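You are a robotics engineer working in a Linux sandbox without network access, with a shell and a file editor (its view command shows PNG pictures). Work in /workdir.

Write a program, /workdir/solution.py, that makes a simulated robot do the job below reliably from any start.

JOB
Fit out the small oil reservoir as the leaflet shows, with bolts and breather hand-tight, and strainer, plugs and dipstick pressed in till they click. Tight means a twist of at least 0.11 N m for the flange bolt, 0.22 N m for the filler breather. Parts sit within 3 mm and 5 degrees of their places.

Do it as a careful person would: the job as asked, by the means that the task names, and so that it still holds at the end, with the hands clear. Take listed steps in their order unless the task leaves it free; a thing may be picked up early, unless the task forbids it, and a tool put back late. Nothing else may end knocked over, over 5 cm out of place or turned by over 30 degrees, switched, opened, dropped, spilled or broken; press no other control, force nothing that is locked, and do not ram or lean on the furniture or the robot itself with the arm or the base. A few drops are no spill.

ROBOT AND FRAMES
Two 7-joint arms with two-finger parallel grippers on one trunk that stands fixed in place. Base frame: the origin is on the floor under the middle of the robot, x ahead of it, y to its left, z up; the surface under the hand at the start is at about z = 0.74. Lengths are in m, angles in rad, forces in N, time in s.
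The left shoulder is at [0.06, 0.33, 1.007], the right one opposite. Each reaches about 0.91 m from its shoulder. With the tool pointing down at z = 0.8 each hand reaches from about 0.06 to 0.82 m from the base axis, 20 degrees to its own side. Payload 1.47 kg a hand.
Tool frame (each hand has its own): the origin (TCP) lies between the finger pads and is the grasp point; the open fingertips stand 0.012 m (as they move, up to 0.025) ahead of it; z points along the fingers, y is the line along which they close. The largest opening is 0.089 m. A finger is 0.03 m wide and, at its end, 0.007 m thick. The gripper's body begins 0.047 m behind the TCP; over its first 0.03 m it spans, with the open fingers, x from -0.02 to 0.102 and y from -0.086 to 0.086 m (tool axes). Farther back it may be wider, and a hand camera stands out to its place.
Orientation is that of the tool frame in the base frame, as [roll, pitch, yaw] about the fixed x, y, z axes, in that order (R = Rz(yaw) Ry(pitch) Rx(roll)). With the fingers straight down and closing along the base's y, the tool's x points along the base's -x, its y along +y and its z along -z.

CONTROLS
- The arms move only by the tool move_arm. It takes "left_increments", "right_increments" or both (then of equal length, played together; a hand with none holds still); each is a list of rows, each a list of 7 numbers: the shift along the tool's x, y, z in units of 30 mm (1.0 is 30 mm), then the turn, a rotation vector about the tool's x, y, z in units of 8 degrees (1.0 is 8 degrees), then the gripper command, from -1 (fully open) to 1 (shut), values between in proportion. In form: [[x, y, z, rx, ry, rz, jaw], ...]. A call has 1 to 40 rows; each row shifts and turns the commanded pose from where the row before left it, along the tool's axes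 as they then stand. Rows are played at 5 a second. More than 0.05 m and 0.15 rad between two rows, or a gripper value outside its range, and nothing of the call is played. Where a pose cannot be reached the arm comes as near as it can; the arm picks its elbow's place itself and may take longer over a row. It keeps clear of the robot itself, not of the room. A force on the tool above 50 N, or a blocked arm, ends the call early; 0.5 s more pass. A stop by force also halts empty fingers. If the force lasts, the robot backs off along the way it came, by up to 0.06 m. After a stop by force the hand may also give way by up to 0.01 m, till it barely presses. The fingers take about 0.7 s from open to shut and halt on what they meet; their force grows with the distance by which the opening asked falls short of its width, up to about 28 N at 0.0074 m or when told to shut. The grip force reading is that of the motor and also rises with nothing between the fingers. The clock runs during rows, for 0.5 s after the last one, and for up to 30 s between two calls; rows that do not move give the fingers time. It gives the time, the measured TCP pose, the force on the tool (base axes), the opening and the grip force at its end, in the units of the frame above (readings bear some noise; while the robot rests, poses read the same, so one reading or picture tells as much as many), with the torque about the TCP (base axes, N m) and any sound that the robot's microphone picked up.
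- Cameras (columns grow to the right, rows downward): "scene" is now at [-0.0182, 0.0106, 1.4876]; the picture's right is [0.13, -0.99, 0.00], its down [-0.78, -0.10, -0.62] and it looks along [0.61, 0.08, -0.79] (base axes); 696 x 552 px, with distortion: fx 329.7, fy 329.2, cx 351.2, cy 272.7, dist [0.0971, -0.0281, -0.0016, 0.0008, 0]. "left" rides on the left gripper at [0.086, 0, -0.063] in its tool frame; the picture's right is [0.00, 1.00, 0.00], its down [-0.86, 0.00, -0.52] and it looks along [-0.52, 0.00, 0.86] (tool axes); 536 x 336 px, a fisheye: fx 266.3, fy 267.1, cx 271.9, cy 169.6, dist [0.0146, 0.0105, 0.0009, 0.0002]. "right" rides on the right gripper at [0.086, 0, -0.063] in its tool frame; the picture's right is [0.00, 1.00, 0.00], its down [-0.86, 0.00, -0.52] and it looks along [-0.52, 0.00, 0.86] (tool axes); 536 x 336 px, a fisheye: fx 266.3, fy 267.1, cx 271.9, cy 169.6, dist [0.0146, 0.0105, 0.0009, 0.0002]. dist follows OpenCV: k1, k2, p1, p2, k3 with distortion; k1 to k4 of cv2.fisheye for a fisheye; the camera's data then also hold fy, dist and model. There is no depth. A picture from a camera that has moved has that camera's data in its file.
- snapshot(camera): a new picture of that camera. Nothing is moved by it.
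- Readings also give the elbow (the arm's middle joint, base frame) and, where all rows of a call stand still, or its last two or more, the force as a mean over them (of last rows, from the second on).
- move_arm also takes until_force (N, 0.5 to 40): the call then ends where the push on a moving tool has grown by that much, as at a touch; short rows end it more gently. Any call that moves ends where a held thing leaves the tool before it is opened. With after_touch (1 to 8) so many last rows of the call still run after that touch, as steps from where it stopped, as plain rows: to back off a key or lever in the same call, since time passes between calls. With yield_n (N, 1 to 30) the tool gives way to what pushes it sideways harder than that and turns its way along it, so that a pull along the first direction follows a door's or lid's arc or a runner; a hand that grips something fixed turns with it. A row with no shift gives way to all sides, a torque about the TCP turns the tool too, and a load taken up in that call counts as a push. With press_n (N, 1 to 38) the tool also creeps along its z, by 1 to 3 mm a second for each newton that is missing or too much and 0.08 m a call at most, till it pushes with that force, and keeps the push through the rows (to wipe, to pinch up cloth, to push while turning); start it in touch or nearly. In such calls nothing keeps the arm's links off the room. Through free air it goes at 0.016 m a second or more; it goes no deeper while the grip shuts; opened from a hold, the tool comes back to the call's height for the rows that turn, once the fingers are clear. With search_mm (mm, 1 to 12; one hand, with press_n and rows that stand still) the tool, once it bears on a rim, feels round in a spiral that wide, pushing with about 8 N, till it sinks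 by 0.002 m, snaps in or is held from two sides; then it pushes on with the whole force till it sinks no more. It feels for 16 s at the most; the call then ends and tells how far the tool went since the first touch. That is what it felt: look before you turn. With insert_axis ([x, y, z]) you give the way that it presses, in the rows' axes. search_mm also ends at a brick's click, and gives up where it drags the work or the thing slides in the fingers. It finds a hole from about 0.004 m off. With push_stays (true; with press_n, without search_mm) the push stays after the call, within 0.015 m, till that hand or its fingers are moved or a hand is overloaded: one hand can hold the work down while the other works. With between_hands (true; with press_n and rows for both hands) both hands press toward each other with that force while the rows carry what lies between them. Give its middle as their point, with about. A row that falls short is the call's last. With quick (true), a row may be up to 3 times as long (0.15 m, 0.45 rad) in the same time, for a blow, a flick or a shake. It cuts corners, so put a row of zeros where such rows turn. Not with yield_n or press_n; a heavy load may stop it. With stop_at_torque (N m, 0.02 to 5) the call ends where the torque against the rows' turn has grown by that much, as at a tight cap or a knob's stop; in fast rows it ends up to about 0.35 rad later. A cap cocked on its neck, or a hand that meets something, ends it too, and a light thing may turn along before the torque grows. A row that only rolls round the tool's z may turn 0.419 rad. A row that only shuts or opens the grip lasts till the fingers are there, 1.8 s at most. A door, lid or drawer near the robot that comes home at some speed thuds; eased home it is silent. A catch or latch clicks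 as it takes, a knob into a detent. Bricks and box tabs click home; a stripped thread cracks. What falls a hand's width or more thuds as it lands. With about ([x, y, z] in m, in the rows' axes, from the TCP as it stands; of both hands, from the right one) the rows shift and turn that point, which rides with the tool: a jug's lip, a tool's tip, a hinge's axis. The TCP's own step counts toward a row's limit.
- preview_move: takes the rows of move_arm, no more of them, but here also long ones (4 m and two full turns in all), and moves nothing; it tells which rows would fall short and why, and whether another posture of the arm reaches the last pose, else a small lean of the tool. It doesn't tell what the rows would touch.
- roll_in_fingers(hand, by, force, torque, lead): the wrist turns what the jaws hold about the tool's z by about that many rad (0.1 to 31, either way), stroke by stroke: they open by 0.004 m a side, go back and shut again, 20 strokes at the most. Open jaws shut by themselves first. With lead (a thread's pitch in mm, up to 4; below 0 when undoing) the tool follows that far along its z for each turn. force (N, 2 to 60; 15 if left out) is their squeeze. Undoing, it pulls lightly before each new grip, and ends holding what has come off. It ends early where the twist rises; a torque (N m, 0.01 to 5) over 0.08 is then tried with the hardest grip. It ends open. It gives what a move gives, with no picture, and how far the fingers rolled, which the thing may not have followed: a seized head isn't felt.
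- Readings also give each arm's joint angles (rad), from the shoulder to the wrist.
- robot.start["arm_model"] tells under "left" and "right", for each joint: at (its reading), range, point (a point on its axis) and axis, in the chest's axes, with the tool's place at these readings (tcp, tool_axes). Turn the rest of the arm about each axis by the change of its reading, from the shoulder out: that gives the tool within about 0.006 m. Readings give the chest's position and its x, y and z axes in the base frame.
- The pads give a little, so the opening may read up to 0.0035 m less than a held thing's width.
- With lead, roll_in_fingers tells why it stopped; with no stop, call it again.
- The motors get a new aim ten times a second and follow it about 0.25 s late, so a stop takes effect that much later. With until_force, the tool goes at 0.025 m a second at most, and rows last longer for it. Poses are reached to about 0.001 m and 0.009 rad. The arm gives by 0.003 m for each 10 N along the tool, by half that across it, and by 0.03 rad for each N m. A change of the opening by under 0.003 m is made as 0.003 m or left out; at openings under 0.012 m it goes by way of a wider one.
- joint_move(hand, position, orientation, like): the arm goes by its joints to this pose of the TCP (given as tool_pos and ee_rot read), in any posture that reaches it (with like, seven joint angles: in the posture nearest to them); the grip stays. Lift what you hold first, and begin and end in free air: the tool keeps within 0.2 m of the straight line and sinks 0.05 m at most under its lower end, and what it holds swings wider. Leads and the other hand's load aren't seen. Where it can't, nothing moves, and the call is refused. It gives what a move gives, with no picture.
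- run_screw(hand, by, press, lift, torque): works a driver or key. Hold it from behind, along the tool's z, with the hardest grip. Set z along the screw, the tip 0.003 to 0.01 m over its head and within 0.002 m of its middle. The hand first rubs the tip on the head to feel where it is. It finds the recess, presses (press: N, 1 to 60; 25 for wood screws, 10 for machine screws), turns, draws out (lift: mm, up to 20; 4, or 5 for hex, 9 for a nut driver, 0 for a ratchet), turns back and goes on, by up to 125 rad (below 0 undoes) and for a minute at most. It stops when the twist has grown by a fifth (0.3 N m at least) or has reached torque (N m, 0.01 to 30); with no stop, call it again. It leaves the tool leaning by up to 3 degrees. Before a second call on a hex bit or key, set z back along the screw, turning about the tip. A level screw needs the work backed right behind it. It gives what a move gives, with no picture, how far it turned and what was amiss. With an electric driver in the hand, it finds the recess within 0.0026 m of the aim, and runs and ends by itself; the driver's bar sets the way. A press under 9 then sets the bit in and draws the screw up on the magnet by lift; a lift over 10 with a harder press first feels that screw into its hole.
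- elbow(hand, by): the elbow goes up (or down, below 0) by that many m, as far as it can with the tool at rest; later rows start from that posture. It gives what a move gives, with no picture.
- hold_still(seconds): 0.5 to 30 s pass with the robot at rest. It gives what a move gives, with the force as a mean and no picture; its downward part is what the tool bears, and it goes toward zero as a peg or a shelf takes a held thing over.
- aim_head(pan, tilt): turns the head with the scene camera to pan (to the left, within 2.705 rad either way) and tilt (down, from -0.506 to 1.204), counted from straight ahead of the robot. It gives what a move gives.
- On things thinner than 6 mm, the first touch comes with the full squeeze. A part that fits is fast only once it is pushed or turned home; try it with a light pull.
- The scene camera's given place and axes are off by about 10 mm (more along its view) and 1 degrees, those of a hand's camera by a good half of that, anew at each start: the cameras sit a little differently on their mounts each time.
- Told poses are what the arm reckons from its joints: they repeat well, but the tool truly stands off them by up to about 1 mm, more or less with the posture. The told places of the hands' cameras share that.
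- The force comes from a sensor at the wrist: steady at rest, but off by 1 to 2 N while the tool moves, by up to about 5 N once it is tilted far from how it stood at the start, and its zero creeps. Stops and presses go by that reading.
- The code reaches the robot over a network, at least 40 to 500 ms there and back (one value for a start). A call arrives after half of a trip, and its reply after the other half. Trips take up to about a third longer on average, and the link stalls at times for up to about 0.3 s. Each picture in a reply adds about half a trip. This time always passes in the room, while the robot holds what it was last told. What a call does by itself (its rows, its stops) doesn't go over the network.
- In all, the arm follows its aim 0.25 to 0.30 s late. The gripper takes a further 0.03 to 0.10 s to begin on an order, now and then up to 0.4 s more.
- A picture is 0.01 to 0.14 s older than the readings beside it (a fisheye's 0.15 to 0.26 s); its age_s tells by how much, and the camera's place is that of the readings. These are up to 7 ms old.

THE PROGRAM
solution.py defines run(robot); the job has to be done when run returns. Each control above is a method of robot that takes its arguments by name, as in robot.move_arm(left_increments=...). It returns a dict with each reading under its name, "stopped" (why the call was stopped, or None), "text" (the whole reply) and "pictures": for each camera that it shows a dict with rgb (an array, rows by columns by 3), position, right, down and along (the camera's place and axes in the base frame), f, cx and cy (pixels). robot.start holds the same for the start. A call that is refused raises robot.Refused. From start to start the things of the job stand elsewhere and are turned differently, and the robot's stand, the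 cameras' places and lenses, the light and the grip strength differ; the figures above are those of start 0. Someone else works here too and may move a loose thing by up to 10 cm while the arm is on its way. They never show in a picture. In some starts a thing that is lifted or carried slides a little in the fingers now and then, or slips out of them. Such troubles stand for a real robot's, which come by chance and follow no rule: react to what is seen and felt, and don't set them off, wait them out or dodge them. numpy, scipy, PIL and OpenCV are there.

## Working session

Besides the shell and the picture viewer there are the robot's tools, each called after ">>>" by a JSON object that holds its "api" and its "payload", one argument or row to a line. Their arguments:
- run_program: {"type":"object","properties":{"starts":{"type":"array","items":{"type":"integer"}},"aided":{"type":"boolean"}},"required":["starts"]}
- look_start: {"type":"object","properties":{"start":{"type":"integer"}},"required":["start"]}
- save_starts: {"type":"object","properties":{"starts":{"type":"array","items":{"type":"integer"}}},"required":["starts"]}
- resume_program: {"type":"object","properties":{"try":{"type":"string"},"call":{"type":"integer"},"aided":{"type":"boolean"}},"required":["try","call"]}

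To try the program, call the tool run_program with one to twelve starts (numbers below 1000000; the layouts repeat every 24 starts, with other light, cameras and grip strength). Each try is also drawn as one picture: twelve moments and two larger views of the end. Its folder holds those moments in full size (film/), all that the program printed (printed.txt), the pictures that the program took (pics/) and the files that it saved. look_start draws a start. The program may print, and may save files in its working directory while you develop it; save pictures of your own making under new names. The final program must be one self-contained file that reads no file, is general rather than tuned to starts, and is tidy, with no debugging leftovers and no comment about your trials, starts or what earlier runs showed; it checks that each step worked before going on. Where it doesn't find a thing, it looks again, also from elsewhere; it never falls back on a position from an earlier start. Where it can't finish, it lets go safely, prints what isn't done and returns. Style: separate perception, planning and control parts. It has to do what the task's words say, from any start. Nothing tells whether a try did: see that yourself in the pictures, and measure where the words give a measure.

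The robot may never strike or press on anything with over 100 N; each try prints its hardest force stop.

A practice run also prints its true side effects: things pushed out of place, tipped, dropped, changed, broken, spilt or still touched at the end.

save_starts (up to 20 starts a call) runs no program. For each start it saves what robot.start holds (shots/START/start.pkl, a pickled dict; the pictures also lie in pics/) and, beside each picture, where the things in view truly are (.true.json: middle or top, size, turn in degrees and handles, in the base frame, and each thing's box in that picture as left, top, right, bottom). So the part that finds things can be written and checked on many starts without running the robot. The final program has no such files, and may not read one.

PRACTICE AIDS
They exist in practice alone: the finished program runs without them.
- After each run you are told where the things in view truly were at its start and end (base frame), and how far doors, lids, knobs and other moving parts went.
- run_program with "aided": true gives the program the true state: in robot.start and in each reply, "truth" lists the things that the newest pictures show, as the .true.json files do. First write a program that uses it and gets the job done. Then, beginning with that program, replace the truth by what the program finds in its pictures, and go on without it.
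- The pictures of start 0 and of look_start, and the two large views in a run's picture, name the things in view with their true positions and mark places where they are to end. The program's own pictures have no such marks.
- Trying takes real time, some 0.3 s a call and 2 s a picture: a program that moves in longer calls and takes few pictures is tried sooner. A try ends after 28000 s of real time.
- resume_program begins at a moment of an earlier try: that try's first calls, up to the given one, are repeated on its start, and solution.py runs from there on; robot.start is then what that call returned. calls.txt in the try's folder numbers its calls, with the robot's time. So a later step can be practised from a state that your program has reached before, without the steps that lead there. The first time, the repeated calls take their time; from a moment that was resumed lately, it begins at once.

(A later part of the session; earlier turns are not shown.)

```bash
cd /workdir && grep '##' runs/019_start2/trace.txt | grep -v 'stroke' | cut -c1-200 | sed -n '28,80p'; grep '##' runs/019_start2/trace.txt | grep stroke | awk '{print $2,$3,$6,$7,$8,$9}' | awk 'NR>100' | awk '$5=="False" || $4>0.15 || $4<-0.13' | head -60
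```

```text
## 358 709.6 #39 put False [-0.6, 0.7, 6.6, -0.4, -0.7]
## 548 1003.7 #42 plan bolt right 0.0 0.622 False True 0.3 err [0.1, 0.5, -0.0] tilt 0/0
## 559 1026.1 #44 in hand bolt [1.8, -0.0, 0.0] [-0.0, 1.3, 1.2] 0.932 0.479 err [0.9, 1.4, 1.4] tilt 1/1
## 559 1026.1 #44 seat [-0.67, -0.76, 0.0] -0.003 0.002
## 563 1031.8 #44 touch [1.0, 0.4, 6.5, 3.4, 3.3]
## 563 1031.8 #44 put False [1.0, 0.4, 6.5, 3.4, 3.3]
## 945 1573.5 #47 plan bolt right -10.0 1.338 False True 0.478 err [-0.5, -1.1, -0.2] tilt 0/0
## 960 1606.7 #48 Trying again: the right hand lost what it held.
## 979 1653.1 #53 Trying again: no way to take the bolt was found.
## 990 1679.8 #55 Trying again: the bolt is not where it was.
## 1044 1785.7 #68 Trying again: the bolt is not where it was.
## 1091 1870.2 #81 Trying again: the bolt is not where it was.
## 1145 1969.5 #94 Trying again: the bolt is not where it was.
## 1232 2128.3 #115 Trying again: the bolt is not where it was.
## 1286 2228.4 #128 Trying again: the bolt is not where it was.
## 1337 2323.5 #141 Trying again: the bolt is not where it was.
## 1388 2422.4 #154 Trying again: the bolt is not where it was.
## 1439 2515.9 #167 Trying again: the bolt is not where it was.
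## 1493 2615.1 #180 Trying again: the bolt is not where it was.
## 1607 2811.0 #209 Trying again: the bolt is not where it was.
## 1721 3006.5 #238 Trying again: the bolt is not where it was.
## 1771 3097.2 #251 Trying again: the bolt is not where it was.
## 1825 3193.9 #264 Trying again: the bolt is not where it was.
## 1872 3281.3 #277 Trying again: the bolt is not where it was.
## 1955 3431.5 #298 Trying again: no way to take the bolt was found.
## 1966 3458.7 #300 Trying again: the bolt is not where it was.
## 2020 3565.3 #313 Trying again: the bolt is not where it was.
## 2067 3650.6 #326 Trying again: the bolt is not where it was.
## 2072 3661.3 #326 Giving up: too many tries have failed.
## 2072 3661.3 #326 Not fitted: bolt, screen, breather, blue plug, red plug, dipstick.
## 2072 3661.3 #326 cpu 152 pictures 327
518 962.2 19.395 0.16 True 0.017
540 989.1 19.43 0.169 True 0.018
574 1057.0 4.159 0.01 False 0.017
581 1077.9 8.346 0.012 False 0.017
588 1099.8 12.535 0.021 False 0.017
594 1119.8 16.715 0.01 False 0.017
600 1138.1 18.811 0.009 False 0.017
780 1352.0 19.518 0.159 True 0.017
782 1354.4 19.516 0.159 True 0.017
846 1430.8 19.534 0.159 True 0.017
886 1483.9 19.853 0.128 False 0.019
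933 1547.4 20.646 0.24 True 0.017
```

View /workdir/runs/019_start2/film.png

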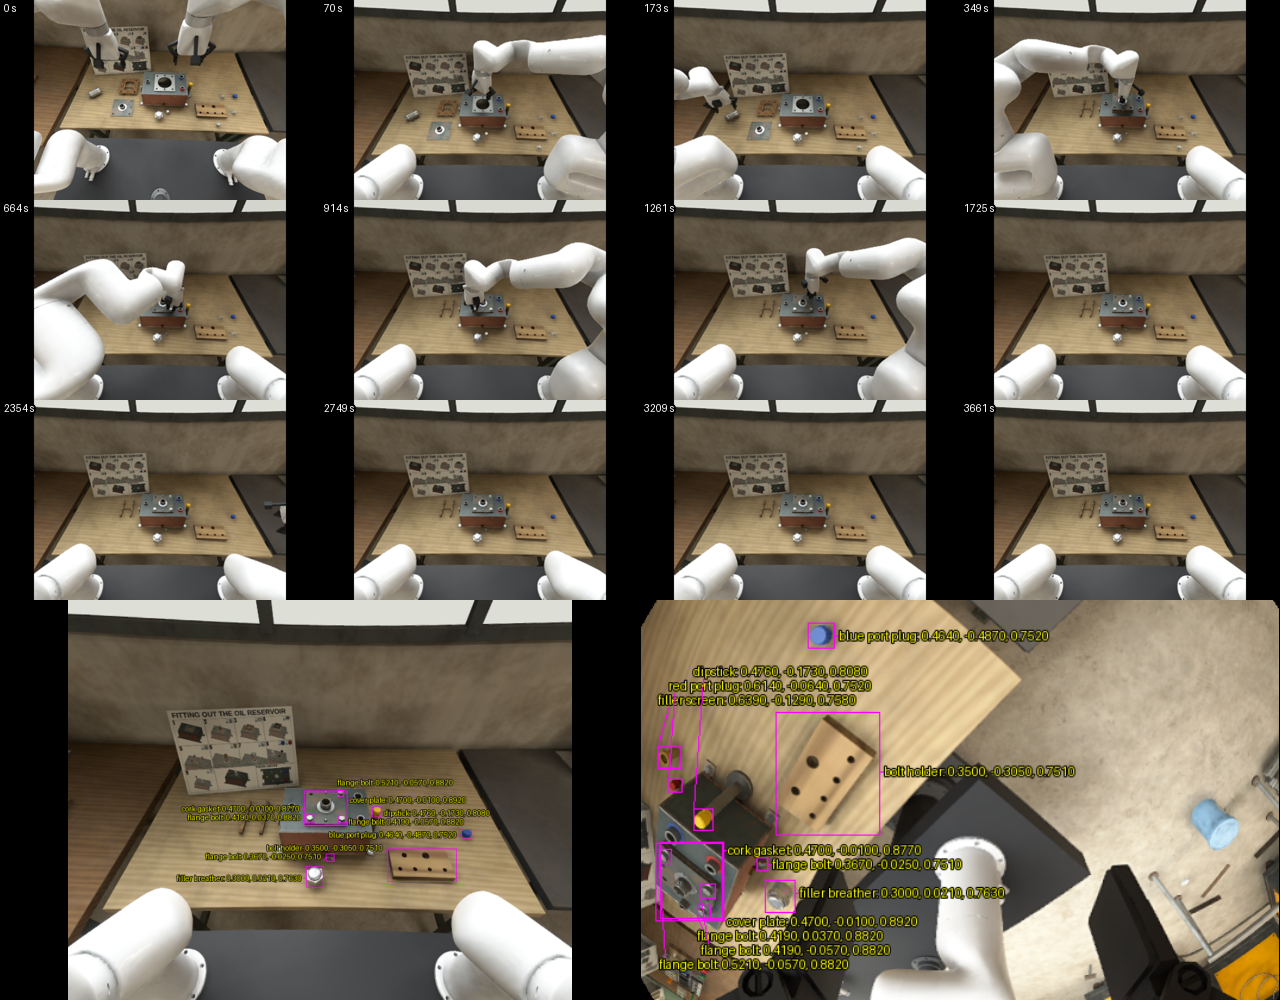

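```bash
cd /workdir && T=runs/019_start2/trace.txt; awk '$1>=103 && $1<=112' $T | grep -v '^##' | cut -c1-420; echo; awk '$1>=945 && $1<=964' $T | grep -v '^##'| cut -c1-420; echo; grep -c crack $T; grep -o "'heard': '[^']*'" $T | sort | uniq -c; grep -o "{'[a-z_ ]*': '" $T | sort | uniq -c
```

```text
103 snapshot right #22 
104 240.4 move_ r 2  [0.4694, -0.0111, 0.9846] [-3.14, -0.019, 0.789] F [0.2, 0.1, -1.0] T [-0.03, 0.04, 0.0] g 0.022 q [0.3, 0.1, 0.4, 1.8, -0.1, 1.2, -0.1] 
105 248.5 move_ r 38 {'until_force': 3} [0.4691, -0.0112, 0.8858] [-3.14, -0.019, 0.789] F [0.6, 0.2, 0.7] T [-0.01, 0.06, 0.0] g 0.022 q [0.3, 0.3, 0.4, 2.0, -0.1, 0.9, -0.0] {'stopped': 'stopped in row 37 (right hand): the force on the tool changed by as much as was asked; the commanded pose now ', 'stopped in row 37 (right hand)': "the force on the tool changed by as much as was asked; the commanded pose now lies 
106 250.9 move_ r 8 {'press_n': 15, 'yield_n': 1} [0.4697, -0.01, 0.8853] [3.138, -0.023, 0.789] F [-0.2, -0.2, 13.2] T [0.03, 0.22, 0.01] g 0.022 q [0.3, 0.3, 0.4, 2.0, -0.1, 0.9, -0.0] 
107 253.2 move_ r 8 {'press_n': 22, 'yield_n': 1} [0.47, -0.0098, 0.8851] [3.14, -0.026, 0.789] F [-0.2, 0.1, 19.6] T [0.08, 0.05, 0.0] g 0.022 q [0.3, 0.3, 0.4, 2.0, -0.1, 0.9, -0.0] 
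108 255.5 move_ r 8 {'press_n': 28, 'yield_n': 1} [0.4691, -0.0103, 0.884] [3.138, -0.031, 0.789] F [0.5, 0.3, 25.2] T [0.03, 0.07, -0.01] g 0.022 q [0.3, 0.3, 0.4, 2.0, -0.1, 0.9, -0.0] {'heard': 'snap'}
109 257.5 move_ r 1  [0.4691, -0.0104, 0.884] [3.138, -0.031, 0.789] F [0.3, 0.0, 0.2] T [0.0, 0.04, 0.0] g 0.0332 q [0.3, 0.3, 0.4, 2.0, -0.1, 0.9, -0.0] 
110 259.7 move_ r 7  [0.4653, -0.0136, 0.915] [-3.14, -0.002, 0.789] F [0.4, 0.0, -0.3] T [0.0, 0.06, 0.0] g 0.0332 q [0.3, 0.2, 0.4, 2.0, -0.1, 1.0, -0.1] 
111 260.8 move_ r 1  [0.4653, -0.0137, 0.9147] [-3.14, -0.002, 0.784] F [0.2, 0.2, -0.4] T [-0.03, 0.03, 0.0] g 0.0443 q [0.3, 0.2, 0.4, 2.0, -0.1, 1.0, -0.1] 
112 262.9 move_ r 7  [0.4652, -0.0139, 0.9647] [-3.14, -0.002, 0.784] F [0.0, -0.2, -0.2] T [0.03, 0.0, -0.01] g 0.0443 q [0.3, 0.2, 0.4, 1.9, -0.1, 1.1, -0.1] 

945 snapshot left #47 
946 1576.0 move_ l 3  [0.3212, -0.0332, 0.9068] [3.138, -0.258, -0.239] F [0.1, 0.1, -0.7] T [-0.01, -0.02, -0.01] g 0.0887 q [0.2, -0.2, 0.8, 2.4, -0.1, 0.7, 0.8] 
947 1580.4 move_ l 18  [0.2591, 0.5495, 1.102] [-3.138, -0.005, 0.841] F [0.4, 0.3, -0.3] T [-0.02, 0.04, 0.0] g 0.0887 q [-0.3, -0.7, -0.4, 2.2, -0.2, 1.6, 0.3] 
948 1582.1 joint l 0  [0.2599, 0.5503, 1.0998] [3.14, 0.0, 0.839] F [0.4, 0.0, -0.2] T [0.02, 0.04, 0.0] g 0.0887 q [-0.8, -0.6, -0.0, 2.2, -0.0, 1.5, 0.0] 
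949 1583.4 move_ r 1  [0.2602, -0.55, 1.0999] [-3.14, 0.0, -0.836] F [0.0, 1.0, 0.3] T [-0.16, -0.02, 0.0] g 0.0887 q [-0.8, -0.6, -0.0, 2.2, -0.0, 1.5, 0.0] 
950 1589.6 move_ r 27  [0.3222, -0.0289, 0.9003] [-3.136, 0.175, 2.428] F [0.3, 0.7, 0.1] T [-0.11, 0.03, -0.01] g 0.0887 q [0.3, -0.2, 0.6, 2.4, -0.1, 0.9, -1.4] 
951 1591.6 move_ r 6  [0.3221, -0.0288, 0.8304] [-3.141, 0.174, 2.426] F [0.2, 0.5, 0.3] T [-0.07, 0.02, -0.01] g 0.0887 q [0.3, 0.0, 0.6, 2.5, -0.3, 0.7, -1.3] 
952 snapshot right #48 
953 1593.3 move_ r 1  [0.3222, -0.0288, 0.8307] [-3.141, 0.174, 2.426] F [0.2, 0.5, 0.2] T [-0.08, 0.01, -0.01] g 0.0372 q [0.3, 0.0, 0.6, 2.5, -0.3, 0.7, -1.3] 
954 1598.2 move_ r 21 {'until_force': 4} [0.3217, -0.0285, 0.7812] [-3.141, 0.174, 2.426] F [0.4, 1.2, 0.0] T [-0.19, 0.04, -0.03] g 0.0372 q [0.3, 0.2, 0.6, 2.5, -0.5, 0.6, -1.1] 
955 1599.4 move_ r 2  [0.3224, -0.0273, 0.7801] [-3.141, 0.174, 2.426] F [0.4, 0.8, -0.2] T [-0.13, 0.04, -0.02] g 0.0372 q [0.3, 0.2, 0.6, 2.5, -0.5, 0.6, -1.1] 
956 1600.5 move_ r 2  [0.323, -0.0286, 0.7804] [3.14, 0.174, 2.426] F [0.4, 0.9, -0.2] T [-0.14, 0.03, -0.03] g 0.0372 q [0.3, 0.2, 0.6, 2.5, -0.5, 0.6, -1.1] 
957 1601.7 move_ r 2  [0.3216, -0.0284, 0.7803] [-3.141, 0.174, 2.426] F [0.6, 0.9, -0.3] T [-0.15, 0.07, -0.02] g 0.0372 q [0.3, 0.2, 0.6, 2.5, -0.5, 0.6, -1.1] 
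958 1602.8 move_ r 1  [0.3216, -0.0285, 0.7803] [-3.141, 0.174, 2.426] F [0.5, 0.8, -0.2] T [-0.15, 0.07, -0.03] g 0.0167 q [0.3, 0.2, 0.6, 2.5, -0.5, 0.6, -1.1] 
959 1605.0 move_ r 7  [0.3209, -0.028, 0.8209] [-3.141, 0.174, 2.426] F [0.4, 0.8, -0.5] T [-0.13, 0.05, -0.03] g 0.0167 q [0.3, 0.0, 0.6, 2.5, -0.3, 0.7, -1.2] 
960 1606.7 move_ r 6  [0.3206, -0.0279, 0.868] [3.14, 0.174, 2.426] F [0.2, 0.8, 0.1] T [-0.12, 0.02, -0.02] g 0.0 q [0.3, -0.1, 0.6, 2.4, -0.2, 0.8, -1.4] {'stopped': 'stopped in row 6 (right hand): the held thing left the tool; the commanded pose is now the measured one', 'stopped in row 6 (right hand)': 'the held thing left the tool; the commanded pose is now the measured one'}
961 1607.8 move_ r 1  [0.3207, -0.0278, 0.8679] [-3.141, 0.174, 2.426] F [0.3, 0.8, 0.1] T [-0.12, 0.03, -0.02] g 0.0109 q [0.3, -0.1, 0.6, 2.4, -0.2, 0.8, -1.4] 
962 1610.0 move_ r 7  [0.3198, -0.0276, 0.9176] [3.14, 0.174, 2.426] F [0.1, 0.5, 0.3] T [-0.08, 0.0, -0.02] g 0.0109 q [0.3, -0.2, 0.6, 2.4, -0.1, 0.9, -1.5] 
963 1611.1 move_ r 2  [0.3206, -0.0283, 0.922] [3.14, 0.174, 2.426] F [0.3, 0.7, 0.3] T [-0.11, 0.03, -0.02] g 0.0109 q [0.3, -0.2, 0.6, 2.4, -0.1, 1.0, -1.5] 
964 1617.3 move_ r 27  [0.2589, -0.5494, 1.1006] [-3.14, 0.0, -0.838] F [0.3, 0.9, 0.0] T [-0.14, 0.03, 0.0] g 0.0109 q [-0.8, -0.6, -0.0, 2.2, -0.0, 1.5, 0.0] 

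0
      1 'heard': 'snap'
      1 {'heard': '
    291 {'stopped': '
```

```bash
cd /workdir && T=runs/019_start2/trace.txt; awk '$1>=173 && $1<=240' $T | grep -v '^##' | cut -c1-260; awk '$1>=331 && $1<=337' $T | grep -v '^##' | cut -c1-260
```

```text
173 snapshot right #32 
174 376.5 move_ r 6  [0.2599, -0.3473, 0.9068] [-3.136, 0.262, -1.405] F [-0.2, -0.3, 0.2] T [0.03, -0.02, -0.01] g 0.0887 q [-0.6, -0.9, 0.2, 2.9, 0.4, 1.3, 0.8] 
175 379.2 move_ r 10  [0.2602, -0.5498, 1.1004] [3.138, 0.005, -0.841] F [0.8, 0.0, 0.4] T [0.0, 0.11, -0.01] g 0.0887 q [-0.7, -0.6, -0.1, 2.2, -0.1, 1.6, 0.1] 
176 380.3 joint r 0  [0.2602, -0.5496, 1.1001] [3.138, 0.004, -0.841] F [0.3, 0.2, 0.2] T [-0.02, 0.04, -0.01] g 0.0887 q [-0.8, -0.6, -0.0, 2.2, -0.0, 1.6, 0.0] 
177 381.6 move_ l 1  [0.2599, 0.5499, 1.0997] [3.14, -0.002, 0.841] F [0.4, 0.2, 0.4] T [-0.03, 0.06, 0.0] g 0.0887 q [-0.8, -0.6, -0.0, 2.2, -0.0, 1.5, 0.0] 
178 388.1 move_ l 27  [0.2527, -0.3317, 0.8353] [3.138, 0.002, -1.431] F [0.6, -0.1, -0.1] T [0.03, 0.09, 0.01] g 0.0887 q [-1.5, -1.1, 2.4, 1.0, 0.7, 1.3, -0.4] 
179 389.2 move_ l 2  [0.2574, -0.3329, 0.8312] [3.138, 0.002, -1.431] F [0.7, -0.1, -0.2] T [0.03, 0.1, 0.01] g 0.0887 q [-1.5, -1.1, 2.4, 1.0, 0.7, 1.3, -0.4] 
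180 snapshot left #33 
181 390.9 move_ l 1  [0.2575, -0.3325, 0.8314] [-3.136, 0.002, -1.431] F [0.6, -0.5, -0.1] T [0.07, 0.09, 0.01] g 0.0372 q [-1.5, -1.1, 2.4, 1.0, 0.7, 1.3, -0.4] 
182 396.4 move_ l 21 {'until_force': 4} [0.2577, -0.3325, 0.7803] [3.138, -0.003, -1.421] F [0.9, -0.2, 0.0] T [0.04, 0.14, 0.0] g 0.0372 q [-1.7, -1.0, 2.8, 1.0, 0.3, 1.1, -0.3] 
183 397.5 move_ l 2  [0.257, -0.3317, 0.7806] [3.138, -0.004, -1.429] F [0.8, -0.2, -0.1] T [0.03, 0.11, -0.01] g 0.0372 q [-1.7, -1.0, 2.9, 1.1, 0.2, 1.1, -0.3] 
184 398.9 move_ l 1  [0.2571, -0.3319, 0.7809] [3.138, -0.005, -1.429] F [0.8, -0.2, 0.1] T [0.01, 0.09, -0.01] g 0.0167 q [-1.7, -1.0, 2.9, 1.1, 0.2, 1.1, -0.3] 
185 401.0 move_ l 7  [0.2565, -0.3323, 0.821] [-3.137, -0.003, -1.43] F [0.6, -0.3, -0.4] T [0.05, 0.11, 0.0] g 0.0167 q [-1.6, -1.0, 2.7, 1.0, 0.4, 1.2, -0.3] 
186 402.2 move_ l 2  [0.2566, -0.3321, 0.825] [3.138, -0.003, -1.43] F [0.7, -0.2, -0.3] T [0.03, 0.1, 0.0] g 0.0167 q [-1.6, -1.0, 2.7, 1.0, 0.4, 1.2, -0.3] 
187 406.1 move_ l 16  [0.4194, -0.0566, 0.9432] [-3.138, 0.004, -0.785] F [0.5, -0.3, -0.4] T [0.06, 0.06, 0.0] g 0.0167 q [-1.5, -0.3, 2.2, 1.8, 0.3, 1.1, -0.2] 
188 407.2 move_ l 2  [0.4195, -0.0563, 0.9361] [3.138, -0.004, -0.786] F [0.5, 0.0, -0.2] T [0.01, 0.07, 0.0] g 0.0167 q [-1.5, -0.3, 2.2, 1.9, 0.3, 1.1, -0.2] 
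189 snapshot left #34 
190 408.7 move_ l 2  [0.4183, -0.0564, 0.9263] [-3.14, 0.021, -0.786] F [0.6, 0.0, 0.0] T [0.01, 0.09, -0.01] g 0.0167 q [-1.5, -0.4, 2.2, 1.8, 0.3, 1.1, -0.2] 
191 410.7 move_ l 9 {'until_force': 3} [0.4178, -0.0572, 0.9172] [-3.138, 0.021, -0.786] F [0.5, -0.5, -0.4] T [0.08, 0.06, 0.0] g 0.0167 q [-1.5, -0.4, 2.3, 1.9, 0.3, 1.1, -0.2] {'stopped': 'stopped in row 7 (left hand): the force on the tool changed by as mu
192 411.9 move_ l 1  [0.418, -0.0572, 0.9183] [-3.14, 0.021, -0.786] F [0.3, -0.3, -0.1] T [0.05, 0.02, 0.0] g 0.0279 q [-1.5, -0.4, 2.3, 1.9, 0.3, 1.1, -0.2] 
193 414.0 move_ l 7  [0.418, -0.0568, 0.9687] [-3.14, 0.021, -0.786] F [0.8, -0.5, -0.2] T [0.08, 0.11, 0.0] g 0.0279 q [-1.5, -0.3, 2.2, 1.8, 0.3, 1.2, -0.2] 
194 415.3 move_ l 2  [0.418, -0.0567, 0.9706] [-3.14, 0.021, -0.786] F [0.5, -0.1, -0.2] T [0.03, 0.07, 0.01] g 0.0279 q [-1.5, -0.3, 2.2, 1.8, 0.3, 1.2, -0.2] 
195 419.8 move_ l 19  [0.2585, 0.5505, 1.0985] [3.138, 0.005, 0.845] F [0.8, 0.0, -0.1] T [0.01, 0.11, 0.0] g 0.0279 q [-2.5, 1.1, 2.4, 2.1, -0.7, 1.9, 0.8] 
196 423.7 joint l 0  [0.2601, 0.5499, 1.1005] [3.14, -0.002, 0.838] F [0.5, 0.0, -0.4] T [0.0, 0.07, 0.0] g 0.0279 q [-0.8, -0.6, -0.0, 2.2, -0.0, 1.5, 0.0] 
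197 424.6 move_ l 1  [0.2602, 0.5499, 1.1003] [3.141, 0.0, 0.838] F [0.5, 0.1, -0.3] T [0.0, 0.07, 0.0] g 0.0279 q [-0.8, -0.6, -0.0, 2.2, -0.0, 1.5, 0.0] 
198 429.1 move_ l 18  [0.4191, -0.0578, 0.95] [-3.138, 0.0, 0.269] F [0.1, 0.0, 0.0] T [0.01, 0.0, 0.0] g 0.0279 q [-1.3, -0.5, 1.9, 1.8, 0.5, 1.2, 0.8] 
199 430.2 move_ l 2  [0.4193, -0.0574, 0.9479] [3.136, 0.002, 0.271] F [0.2, -0.2, 0.0] T [0.05, 0.03, 0.0] g 0.0279 q [-1.3, -0.5, 1.9, 1.8, 0.5, 1.2, 0.8] 
200 snapshot left #35 
201 434.0 move_ l 14 {'until_force': 4} [0.4182, -0.0582, 0.9177] [-3.138, 0.0, 0.269] F [0.3, 0.0, 0.0] T [0.01, 0.07, 0.0] g 0.0279 q [-1.3, -0.5, 2.0, 1.9, 0.5, 1.1, 0.7] 
202 435.2 hold_ r 0 {'seconds': 0.5} [0.2601, -0.55, 1.1003] [3.138, 0.004, -0.841] F [0.2, 0.6, 0.1] T [-0.1, 0.04, 0.0] g 0.0887 q [-0.8, -0.6, -0.0, 2.2, -0.0, 1.6, 0.0] 
203 436.4 move_ l 1  [0.4181, -0.0582, 0.9178] [-3.138, 0.0, 0.269] F [0.4, -0.1, 0.1] T [0.01, 0.08, 0.0] g 0.0167 q [-1.3, -0.5, 2.0, 1.9, 0.5, 1.1, 0.7] 
204 442.5 move_ l 27 {'stop_at_torque': 0.187} [0.4189, -0.0577, 0.9173] [-3.138, 0.004, -2.92] F [3.5, -1.3, -0.1] T [0.04, 0.08, 0.04] g 0.0167 q [-1.7, -0.3, 2.5, 1.9, 0.2, 1.0, -2.2] 
205 443.7 hold_ r 0 {'seconds': 0.5} [0.2602, -0.5501, 1.1002] [3.138, 0.005, -0.841] F [0.1, 0.0, 0.2] T [-0.01, 0.02, -0.01] g 0.0887 q [-0.8, -0.6, -0.0, 2.2, -0.0, 1.6, 0.0] 
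206 444.8 move_ l 1  [0.4178, -0.0576, 0.9184] [-3.138, 0.004, -2.92] F [0.3, -0.3, -0.2] T [0.05, 0.04, 0.0] g 0.0279 q [-1.7, -0.3, 2.5, 1.9, 0.2, 1.0, -2.2] 
207 452.4 move_ l 34  [0.4186, -0.0581, 0.9172] [-3.138, 0.0, 1.271] F [0.5, 0.0, 0.4] T [0.01, 0.06, 0.0] g 0.0279 q [-1.2, -0.7, 1.8, 1.8, 0.7, 1.2, 1.6] 
208 453.5 hold_ r 0 {'seconds': 0.5} [0.2601, -0.55, 1.1003] [3.138, 0.004, -0.841] F [-0.3, -0.1, -0.1] T [0.01, -0.04, 0.0] g 0.0887 q [-0.8, -0.6, -0.0, 2.2, -0.0, 1.6, 0.0] 
209 454.8 move_ l 1  [0.4186, -0.0581, 0.9172] [-3.138, 0.002, 1.271] F [0.1, 0.2, 0.4] T [0.01, 0.07, 0.0] g 0.0167 q [-1.2, -0.7, 1.8, 1.8, 0.7, 1.2, 1.6] 
210 463.2 move_ l 34 {'stop_at_torque': 0.187} [0.4183, -0.058, 0.9162] [-3.141, 0.002, -2.915] F [1.3, -1.1, -0.2] T [0.02, 0.06, -0.02] g 0.0167 q [-1.7, -0.3, 2.5, 1.9, 0.2, 1.0, -2.2] 
211 464.4 hold_ r 0 {'seconds': 0.5} [0.2601, -0.5501, 1.1002] [3.138, 0.005, -0.841] F [0.2, 0.2, 0.6] T [-0.04, 0.03, 0.0] g 0.0887 q [-0.8, -0.6, -0.0, 2.2, -0.0, 1.6, 0.0] 
212 466.4 move_ l 1  [0.4187, -0.058, 0.9169] [-3.141, 0.002, -2.915] F [0.5, -0.2, 0.0] T [0.03, 0.06, 0.0] g 0.0279 q [-1.7, -0.3, 2.5, 1.9, 0.2, 1.0, -2.2] 
213 472.4 move_ l 26  [0.4187, -0.0575, 0.9161] [-3.14, 0.003, 0.223] F [0.5, -0.2, 0.0] T [0.05, 0.07, 0.0] g 0.0279 q [-1.3, -0.5, 2.0, 1.9, 0.5, 1.1, 0.7] 
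214 473.6 hold_ r 0 {'seconds': 0.5} [0.2601, -0.55, 1.1002] [3.138, 0.004, -0.841] F [0.5, 0.2, 0.3] T [-0.04, 0.09, -0.01] g 0.0887 q [-0.8, -0.6, -0.0, 2.2, -0.0, 1.6, 0.0] 
215 474.9 move_ l 1  [0.4187, -0.0579, 0.9161] [3.141, 0.003, 0.223] F [1.2, -1.6, 0.1] T [0.0, 0.08, -0.01] g 0.0167 q [-1.3, -0.5, 2.0, 1.9, 0.5, 1.1, 0.7] 
216 480.9 move_ l 26 {'stop_at_torque': 0.187} [0.4183, -0.0579, 0.9154] [-3.141, 0.007, -2.916] F [4.4, -2.1, 0.3] T [-0.03, 0.08, 0.02] g 0.0167 q [-1.7, -0.3, 2.5, 1.9, 0.2, 1.0, -2.2] 
217 482.1 hold_ r 0 {'seconds': 0.5} [0.2602, -0.5501, 1.1002] [3.138, 0.005, -0.841] F [0.4, 0.1, 0.2] T [-0.02, 0.07, -0.01] g 0.0887 q [-0.8, -0.6, -0.0, 2.2, -0.0, 1.6, 0.0] 
218 483.7 move_ l 1  [0.4182, -0.0579, 0.9154] [-3.141, 0.007, -2.916] F [0.6, 0.0, 0.1] T [0.02, 0.09, 0.01] g 0.0279 q [-1.7, -0.3, 2.5, 1.9, 0.2, 1.0, -2.2] 
219 489.6 move_ l 26  [0.4174, -0.0579, 0.916] [-3.136, 0.005, 0.229] F [0.5, 0.0, 0.1] T [0.01, 0.08, 0.01] g 0.0279 q [-1.3, -0.5, 2.0, 1.9, 0.5, 1.1, 0.7] 
220 490.8 move_ l 2  [0.4187, -0.0581, 0.9151] [-3.14, -0.003, 0.229] F [0.6, 0.2, 0.0] T [-0.01, 0.09, -0.01] g 0.0279 q [-1.3, -0.5, 2.0, 1.9, 0.5, 1.1, 0.7] 
221 492.0 hold_ r 0 {'seconds': 0.5} [0.2601, -0.55, 1.1002] [3.138, 0.004, -0.841] F [0.4, 0.2, -0.2] T [-0.03, 0.06, -0.01] g 0.0887 q [-0.8, -0.6, -0.0, 2.2, -0.0, 1.6, 0.0] 
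222 493.1 move_ l 1  [0.4187, -0.0579, 0.9151] [-3.138, -0.003, 0.229] F [0.6, 0.8, 0.2] T [0.02, 0.13, 0.01] g 0.0167 q [-1.3, -0.5, 2.0, 1.9, 0.5, 1.1, 0.7] 
223 499.8 move_ l 26 {'stop_at_torque': 0.187} [0.4185, -0.0578, 0.9142] [-3.138, -0.002, -2.922] F [1.1, -1.0, -2.1] T [0.01, 0.09, -0.02] g 0.0167 q [-1.7, -0.3, 2.5, 1.9, 0.2, 1.0, -2.3] 
224 501.0 hold_ r 0 {'seconds': 0.5} [0.2601, -0.5501, 1.1002] [3.138, 0.005, -0.841] F [0.5, 0.5, -0.1] T [-0.07, 0.09, 0.0] g 0.0887 q [-0.8, -0.6, -0.0, 2.2, -0.0, 1.6, 0.0] 
225 502.9 move_ l 1  [0.4186, -0.0579, 0.9158] [-3.138, -0.002, -2.922] F [0.3, -0.1, 0.3] T [0.01, 0.05, 0.0] g 0.0279 q [-1.7, -0.3, 2.5, 1.9, 0.2, 1.0, -2.3] 
226 510.5 move_ l 34  [0.418, -0.058, 0.9143] [3.14, 0.004, 1.272] F [0.5, 0.0, -0.1] T [0.01, 0.09, 0.0] g 0.0279 q [-1.2, -0.7, 1.8, 1.9, 0.7, 1.2, 1.6] 
227 511.7 hold_ r 0 {'seconds': 0.5} [0.2601, -0.55, 1.1003] [3.138, 0.004, -0.841] F [0.2, 0.5, -0.2] T [-0.07, 0.03, -0.01] g 0.0887 q [-0.8, -0.6, -0.0, 2.2, -0.0, 1.6, 0.0] 
228 512.8 move_ l 1  [0.4185, -0.0582, 0.9144] [3.14, 0.004, 1.271] F [2.6, -1.0, 0.1] T [0.01, 0.07, 0.01] g 0.0167 q [-1.2, -0.7, 1.8, 1.9, 0.7, 1.2, 1.6] 
229 520.3 move_ l 34 {'stop_at_torque': 0.187} [0.4189, -0.0579, 0.9133] [-3.141, 0.002, -2.925] F [3.5, -1.4, 0.2] T [0.02, 0.1, 0.03] g 0.0167 q [-1.7, -0.3, 2.5, 1.9, 0.2, 1.0, -2.3] 
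230 521.5 hold_ r 0 {'seconds': 0.5} [0.2602, -0.5501, 1.1002] [3.138, 0.005, -0.841] F [0.0, 0.2, 0.2] T [-0.03, 0.01, -0.01] g 0.0887 q [-0.8, -0.6, -0.0, 2.2, -0.0, 1.6, 0.0] 
231 522.7 move_ l 1  [0.4177, -0.0578, 0.9147] [-3.139, 0.002, -2.925] F [0.5, -0.1, -0.2] T [0.03, 0.07, -0.01] g 0.0279 q [-1.7, -0.3, 2.5, 1.9, 0.2, 1.0, -2.2] 
232 530.2 move_ l 34  [0.4185, -0.0579, 0.9138] [-3.138, 0.0, 1.264] F [0.6, -0.2, 0.0] T [0.03, 0.07, -0.01] g 0.0279 q [-1.2, -0.7, 1.8, 1.8, 0.7, 1.2, 1.6] 
233 531.4 hold_ r 0 {'seconds': 0.5} [0.26, -0.55, 1.1003] [3.138, 0.004, -0.841] F [0.4, 0.1, 0.3] T [-0.02, 0.07, 0.0] g 0.0887 q [-0.8, -0.6, -0.0, 2.2, -0.0, 1.6, 0.0] 
234 532.5 move_ l 1  [0.4185, -0.0581, 0.9139] [-3.137, 0.0, 1.264] F [0.8, -0.3, -0.1] T [0.01, 0.07, 0.0] g 0.0167 q [-1.2, -0.7, 1.8, 1.8, 0.7, 1.2, 1.6] 
235 537.3 move_ l 34 {'stop_at_torque': 0.187} [0.4182, -0.0579, 0.9136] [-3.14, -0.003, 0.054] F [0.1, 0.2, -0.1] T [-0.04, 0.03, -0.23] g 0.017 q [-1.3, -0.5, 2.0, 1.9, 0.5, 1.1, 0.5] {'stopped': 'stopped in row 21 (left hand): the torque grew by the amount 
236 538.5 hold_ r 0 {'seconds': 0.5} [0.26, -0.55, 1.1003] [3.138, 0.004, -0.841] F [0.3, 0.0, 0.2] T [0.0, 0.05, 0.0] g 0.0887 q [-0.8, -0.6, -0.0, 2.2, -0.0, 1.6, 0.0] 
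237 539.8 move_ l 34 {'stop_at_torque': np.float64(0.277)} [0.4183, -0.0579, 0.9136] [-3.139, -0.004, 0.011] F [0.4, 0.3, -0.1] T [-0.04, 0.07, -0.2] g 0.0167 q [-1.3, -0.5, 2.0, 1.9, 0.5, 1.1, 0.5] {'stopped': 'stopped in row 4 (left hand): the torque grew by
238 541.0 hold_ r 0 {'seconds': 0.5} [0.26, -0.55, 1.1003] [3.138, 0.004, -0.841] F [0.3, 0.2, 0.3] T [-0.02, 0.06, 0.0] g 0.0887 q [-0.8, -0.6, -0.0, 2.2, -0.0, 1.6, 0.0] 
239 542.3 move_ l 34 {'stop_at_torque': np.float64(0.287)} [0.4186, -0.0579, 0.9136] [-3.14, -0.003, -0.024] F [0.5, -0.4, 0.2] T [0.1, 0.07, -0.05] g 0.017 q [-1.3, -0.5, 2.0, 1.9, 0.5, 1.1, 0.5] {'stopped': 'stopped in row 3 (left hand): the torque grew by t
240 543.5 hold_ r 0 {'seconds': 0.5} [0.26, -0.55, 1.1003] [3.138, 0.004, -0.841] F [0.3, 0.1, 0.4] T [-0.02, 0.05, 0.0] g 0.0887 q [-0.8, -0.6, -0.0, 2.2, -0.0, 1.6, 0.0] 
331 650.9 move_ l 34 {'stop_at_torque': np.float64(0.197)} [0.4188, -0.0578, 0.9136] [3.136, -0.002, -0.107] F [0.4, -0.1, -0.1] T [0.03, 0.04, -0.01] g 0.017 q [-1.3, -0.5, 1.9, 1.9, 0.6, 1.1, 0.3] {'stopped': 'stopped in row 3 (left hand): the torque grew by
332 652.1 hold_ r 0 {'seconds': 0.5} [0.26, -0.55, 1.1003] [3.138, 0.004, -0.841] F [0.2, 0.4, 0.3] T [-0.06, 0.04, 0.0] g 0.0887 q [-0.8, -0.6, -0.0, 2.2, -0.0, 1.6, 0.0] 
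333 661.3 move_ l 34 {'stop_at_torque': np.float64(0.127)} [0.4185, -0.0578, 0.9136] [3.14, 0.002, -0.544] F [0.6, -0.2, -0.3] T [0.08, 0.08, 0.21] g 0.0195 q [-1.3, -0.5, 2.0, 1.9, 0.5, 1.1, -0.1] 
334 662.5 hold_ r 0 {'seconds': 0.5} [0.2601, -0.55, 1.1003] [3.138, 0.004, -0.841] F [0.2, 0.3, 0.3] T [-0.04, 0.04, 0.0] g 0.0887 q [-0.8, -0.6, -0.0, 2.2, -0.0, 1.6, 0.0] 
335 663.6 move_ l 1  [0.4185, -0.0579, 0.9136] [3.141, 0.002, -0.557] F [0.7, -0.2, -0.4] T [0.04, 0.09, -0.01] g 0.0279 q [-1.3, -0.5, 2.0, 1.9, 0.5, 1.1, -0.1] 
336 665.8 move_ l 7  [0.4185, -0.0582, 0.9632] [3.14, 0.002, -0.555] F [0.8, -0.2, -0.4] T [0.05, 0.12, -0.02] g 0.0279 q [-1.3, -0.4, 2.0, 1.8, 0.4, 1.2, -0.0] 
337 666.9 move_ l 2  [0.4186, -0.0583, 0.9663] [3.141, 0.002, -0.557] F [0.4, 0.0, -0.4] T [0.01, 0.04, -0.01] g 0.0279 q [-1.3, -0.4, 2.0, 1.8, 0.4, 1.2, -0.0] 
```

```bash
cd /workdir && grep -h -o "commanded pose[^'\"]*" -r runs/*/printed.txt runs/*/trace.txt | cut -c1-200 | sort | uniq -c | sort -rn | head; grep -l press_n runs/*/printed.txt runs/*/solution.py | head -20; head -c 1500 runs/011_start2/printed.txt; ls dev
```

```text
    564 commanded pose is now the measured one
     41 commanded pose now lies on the row
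     17 commanded pose now l
     12 commanded pose now 
      9 commanded pose now li
      2 commanded pose is now the measured on
runs/008_start2/solution.py
runs/009_start2/solution.py
runs/010_start2/solution.py
runs/011_start2/solution.py
runs/012_start2/solution.py
runs/012_start26/solution.py
runs/012_start50/solution.py
runs/012_start74/solution.py
runs/013_start2/solution.py
runs/018_start2/solution.py
runs/019_start2/solution.py
      let go []
230 down 460.9 [0.1737, 0.018, 0.8073] [3.012, -0.063, -1.005] F [0.7, 0.0, 0.3] T [0.0, 0.11, -0.02] gap 0.0 22.6 q [3.037, -2.023, -1.264, 2.347, -1.555, 2.152, -3.058] {'stops so far': '3, the hardest at 68 N'}
231 press 462.0 [0.1718, 0.018, 0.8064] [3.014, -0.063, -1.005] F [0.3, 0.2, 0.2] T [-0.03, 0.05, 0.0] gap 0.0 22.2 q [3.037, -2.023, -1.267, 2.351, -1.557, 2.15, -3.054] {'right hand out of reach, approached as far as the arm can': 'row 1 (row 1: joint 1, 2, 7 at its end (1 is at the shoulder); short by 0.0 m and 0.0 rad)', 'stops so far': '3, the hardest at 68 N'}
      pressed 15 []
233 press 463.2 [0.1707, 0.0172, 0.8015] [3.013, -0.063, -1.007] F [0.3, 0.1, 0.1] T [-0.02, 0.04, -0.01] gap 0.0 22.2 q [3.028, -2.028, -1.283, 2.358, -1.569, 2.143, -3.056] {'right hand out of reach, approached as far as the arm can': 'row 1 (row 1: joint 1, 2, 7 at its end (1 is at the shoulder); short by 0.0 m and 0.0 rad)', 'stops so far': '3, the hardest at 68 N'}
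      pressed 22 []
235 press 464.4 [0.1685, 0.0172, 0.7974] [3.013, -0.063, -1.007] F [0.4, 0.3, 0.6] T [-0.04, 0.05, -0.01] gap 0.0 22.0 q [3.023, -2.032, -1.297, 2.365, -1.578, 2.136, -3.054] {'right hand out of reach, approached as far as the arm can': 'row 1 (row 1: joint 2, 7 at its end (1 is at the shoulder); short by 0.0 m and 0.0 rad)', 'stops so far': '3, the hardest at 68 N'}
      pressed 28 []
237 press 465.7 [0.1675, 0.0157, 0.7927] [3.014, -0.063, -1.007] F [0.1, 0.3, 0.2] T [-0.04, 0.01,base.py
build.sh
e1.py
e2.py
e3.py
e4.py
e5.py
e6.py
j_collect.py
j_hand.py
j_settle.py
lib.py
m1.py
m2.py
m3.py
m4.py
m5.py
m6.py
m7.py
met.py
mont.py
rec.py
t1.py
t10.py
t11.py
t12.py
t13.py
t14.py
t15.py
t16.py
t17.py
t18.py
t2.py
t3.py
t4.py
t5.py
t6.py
t7.py
t8.py
t9.py
```

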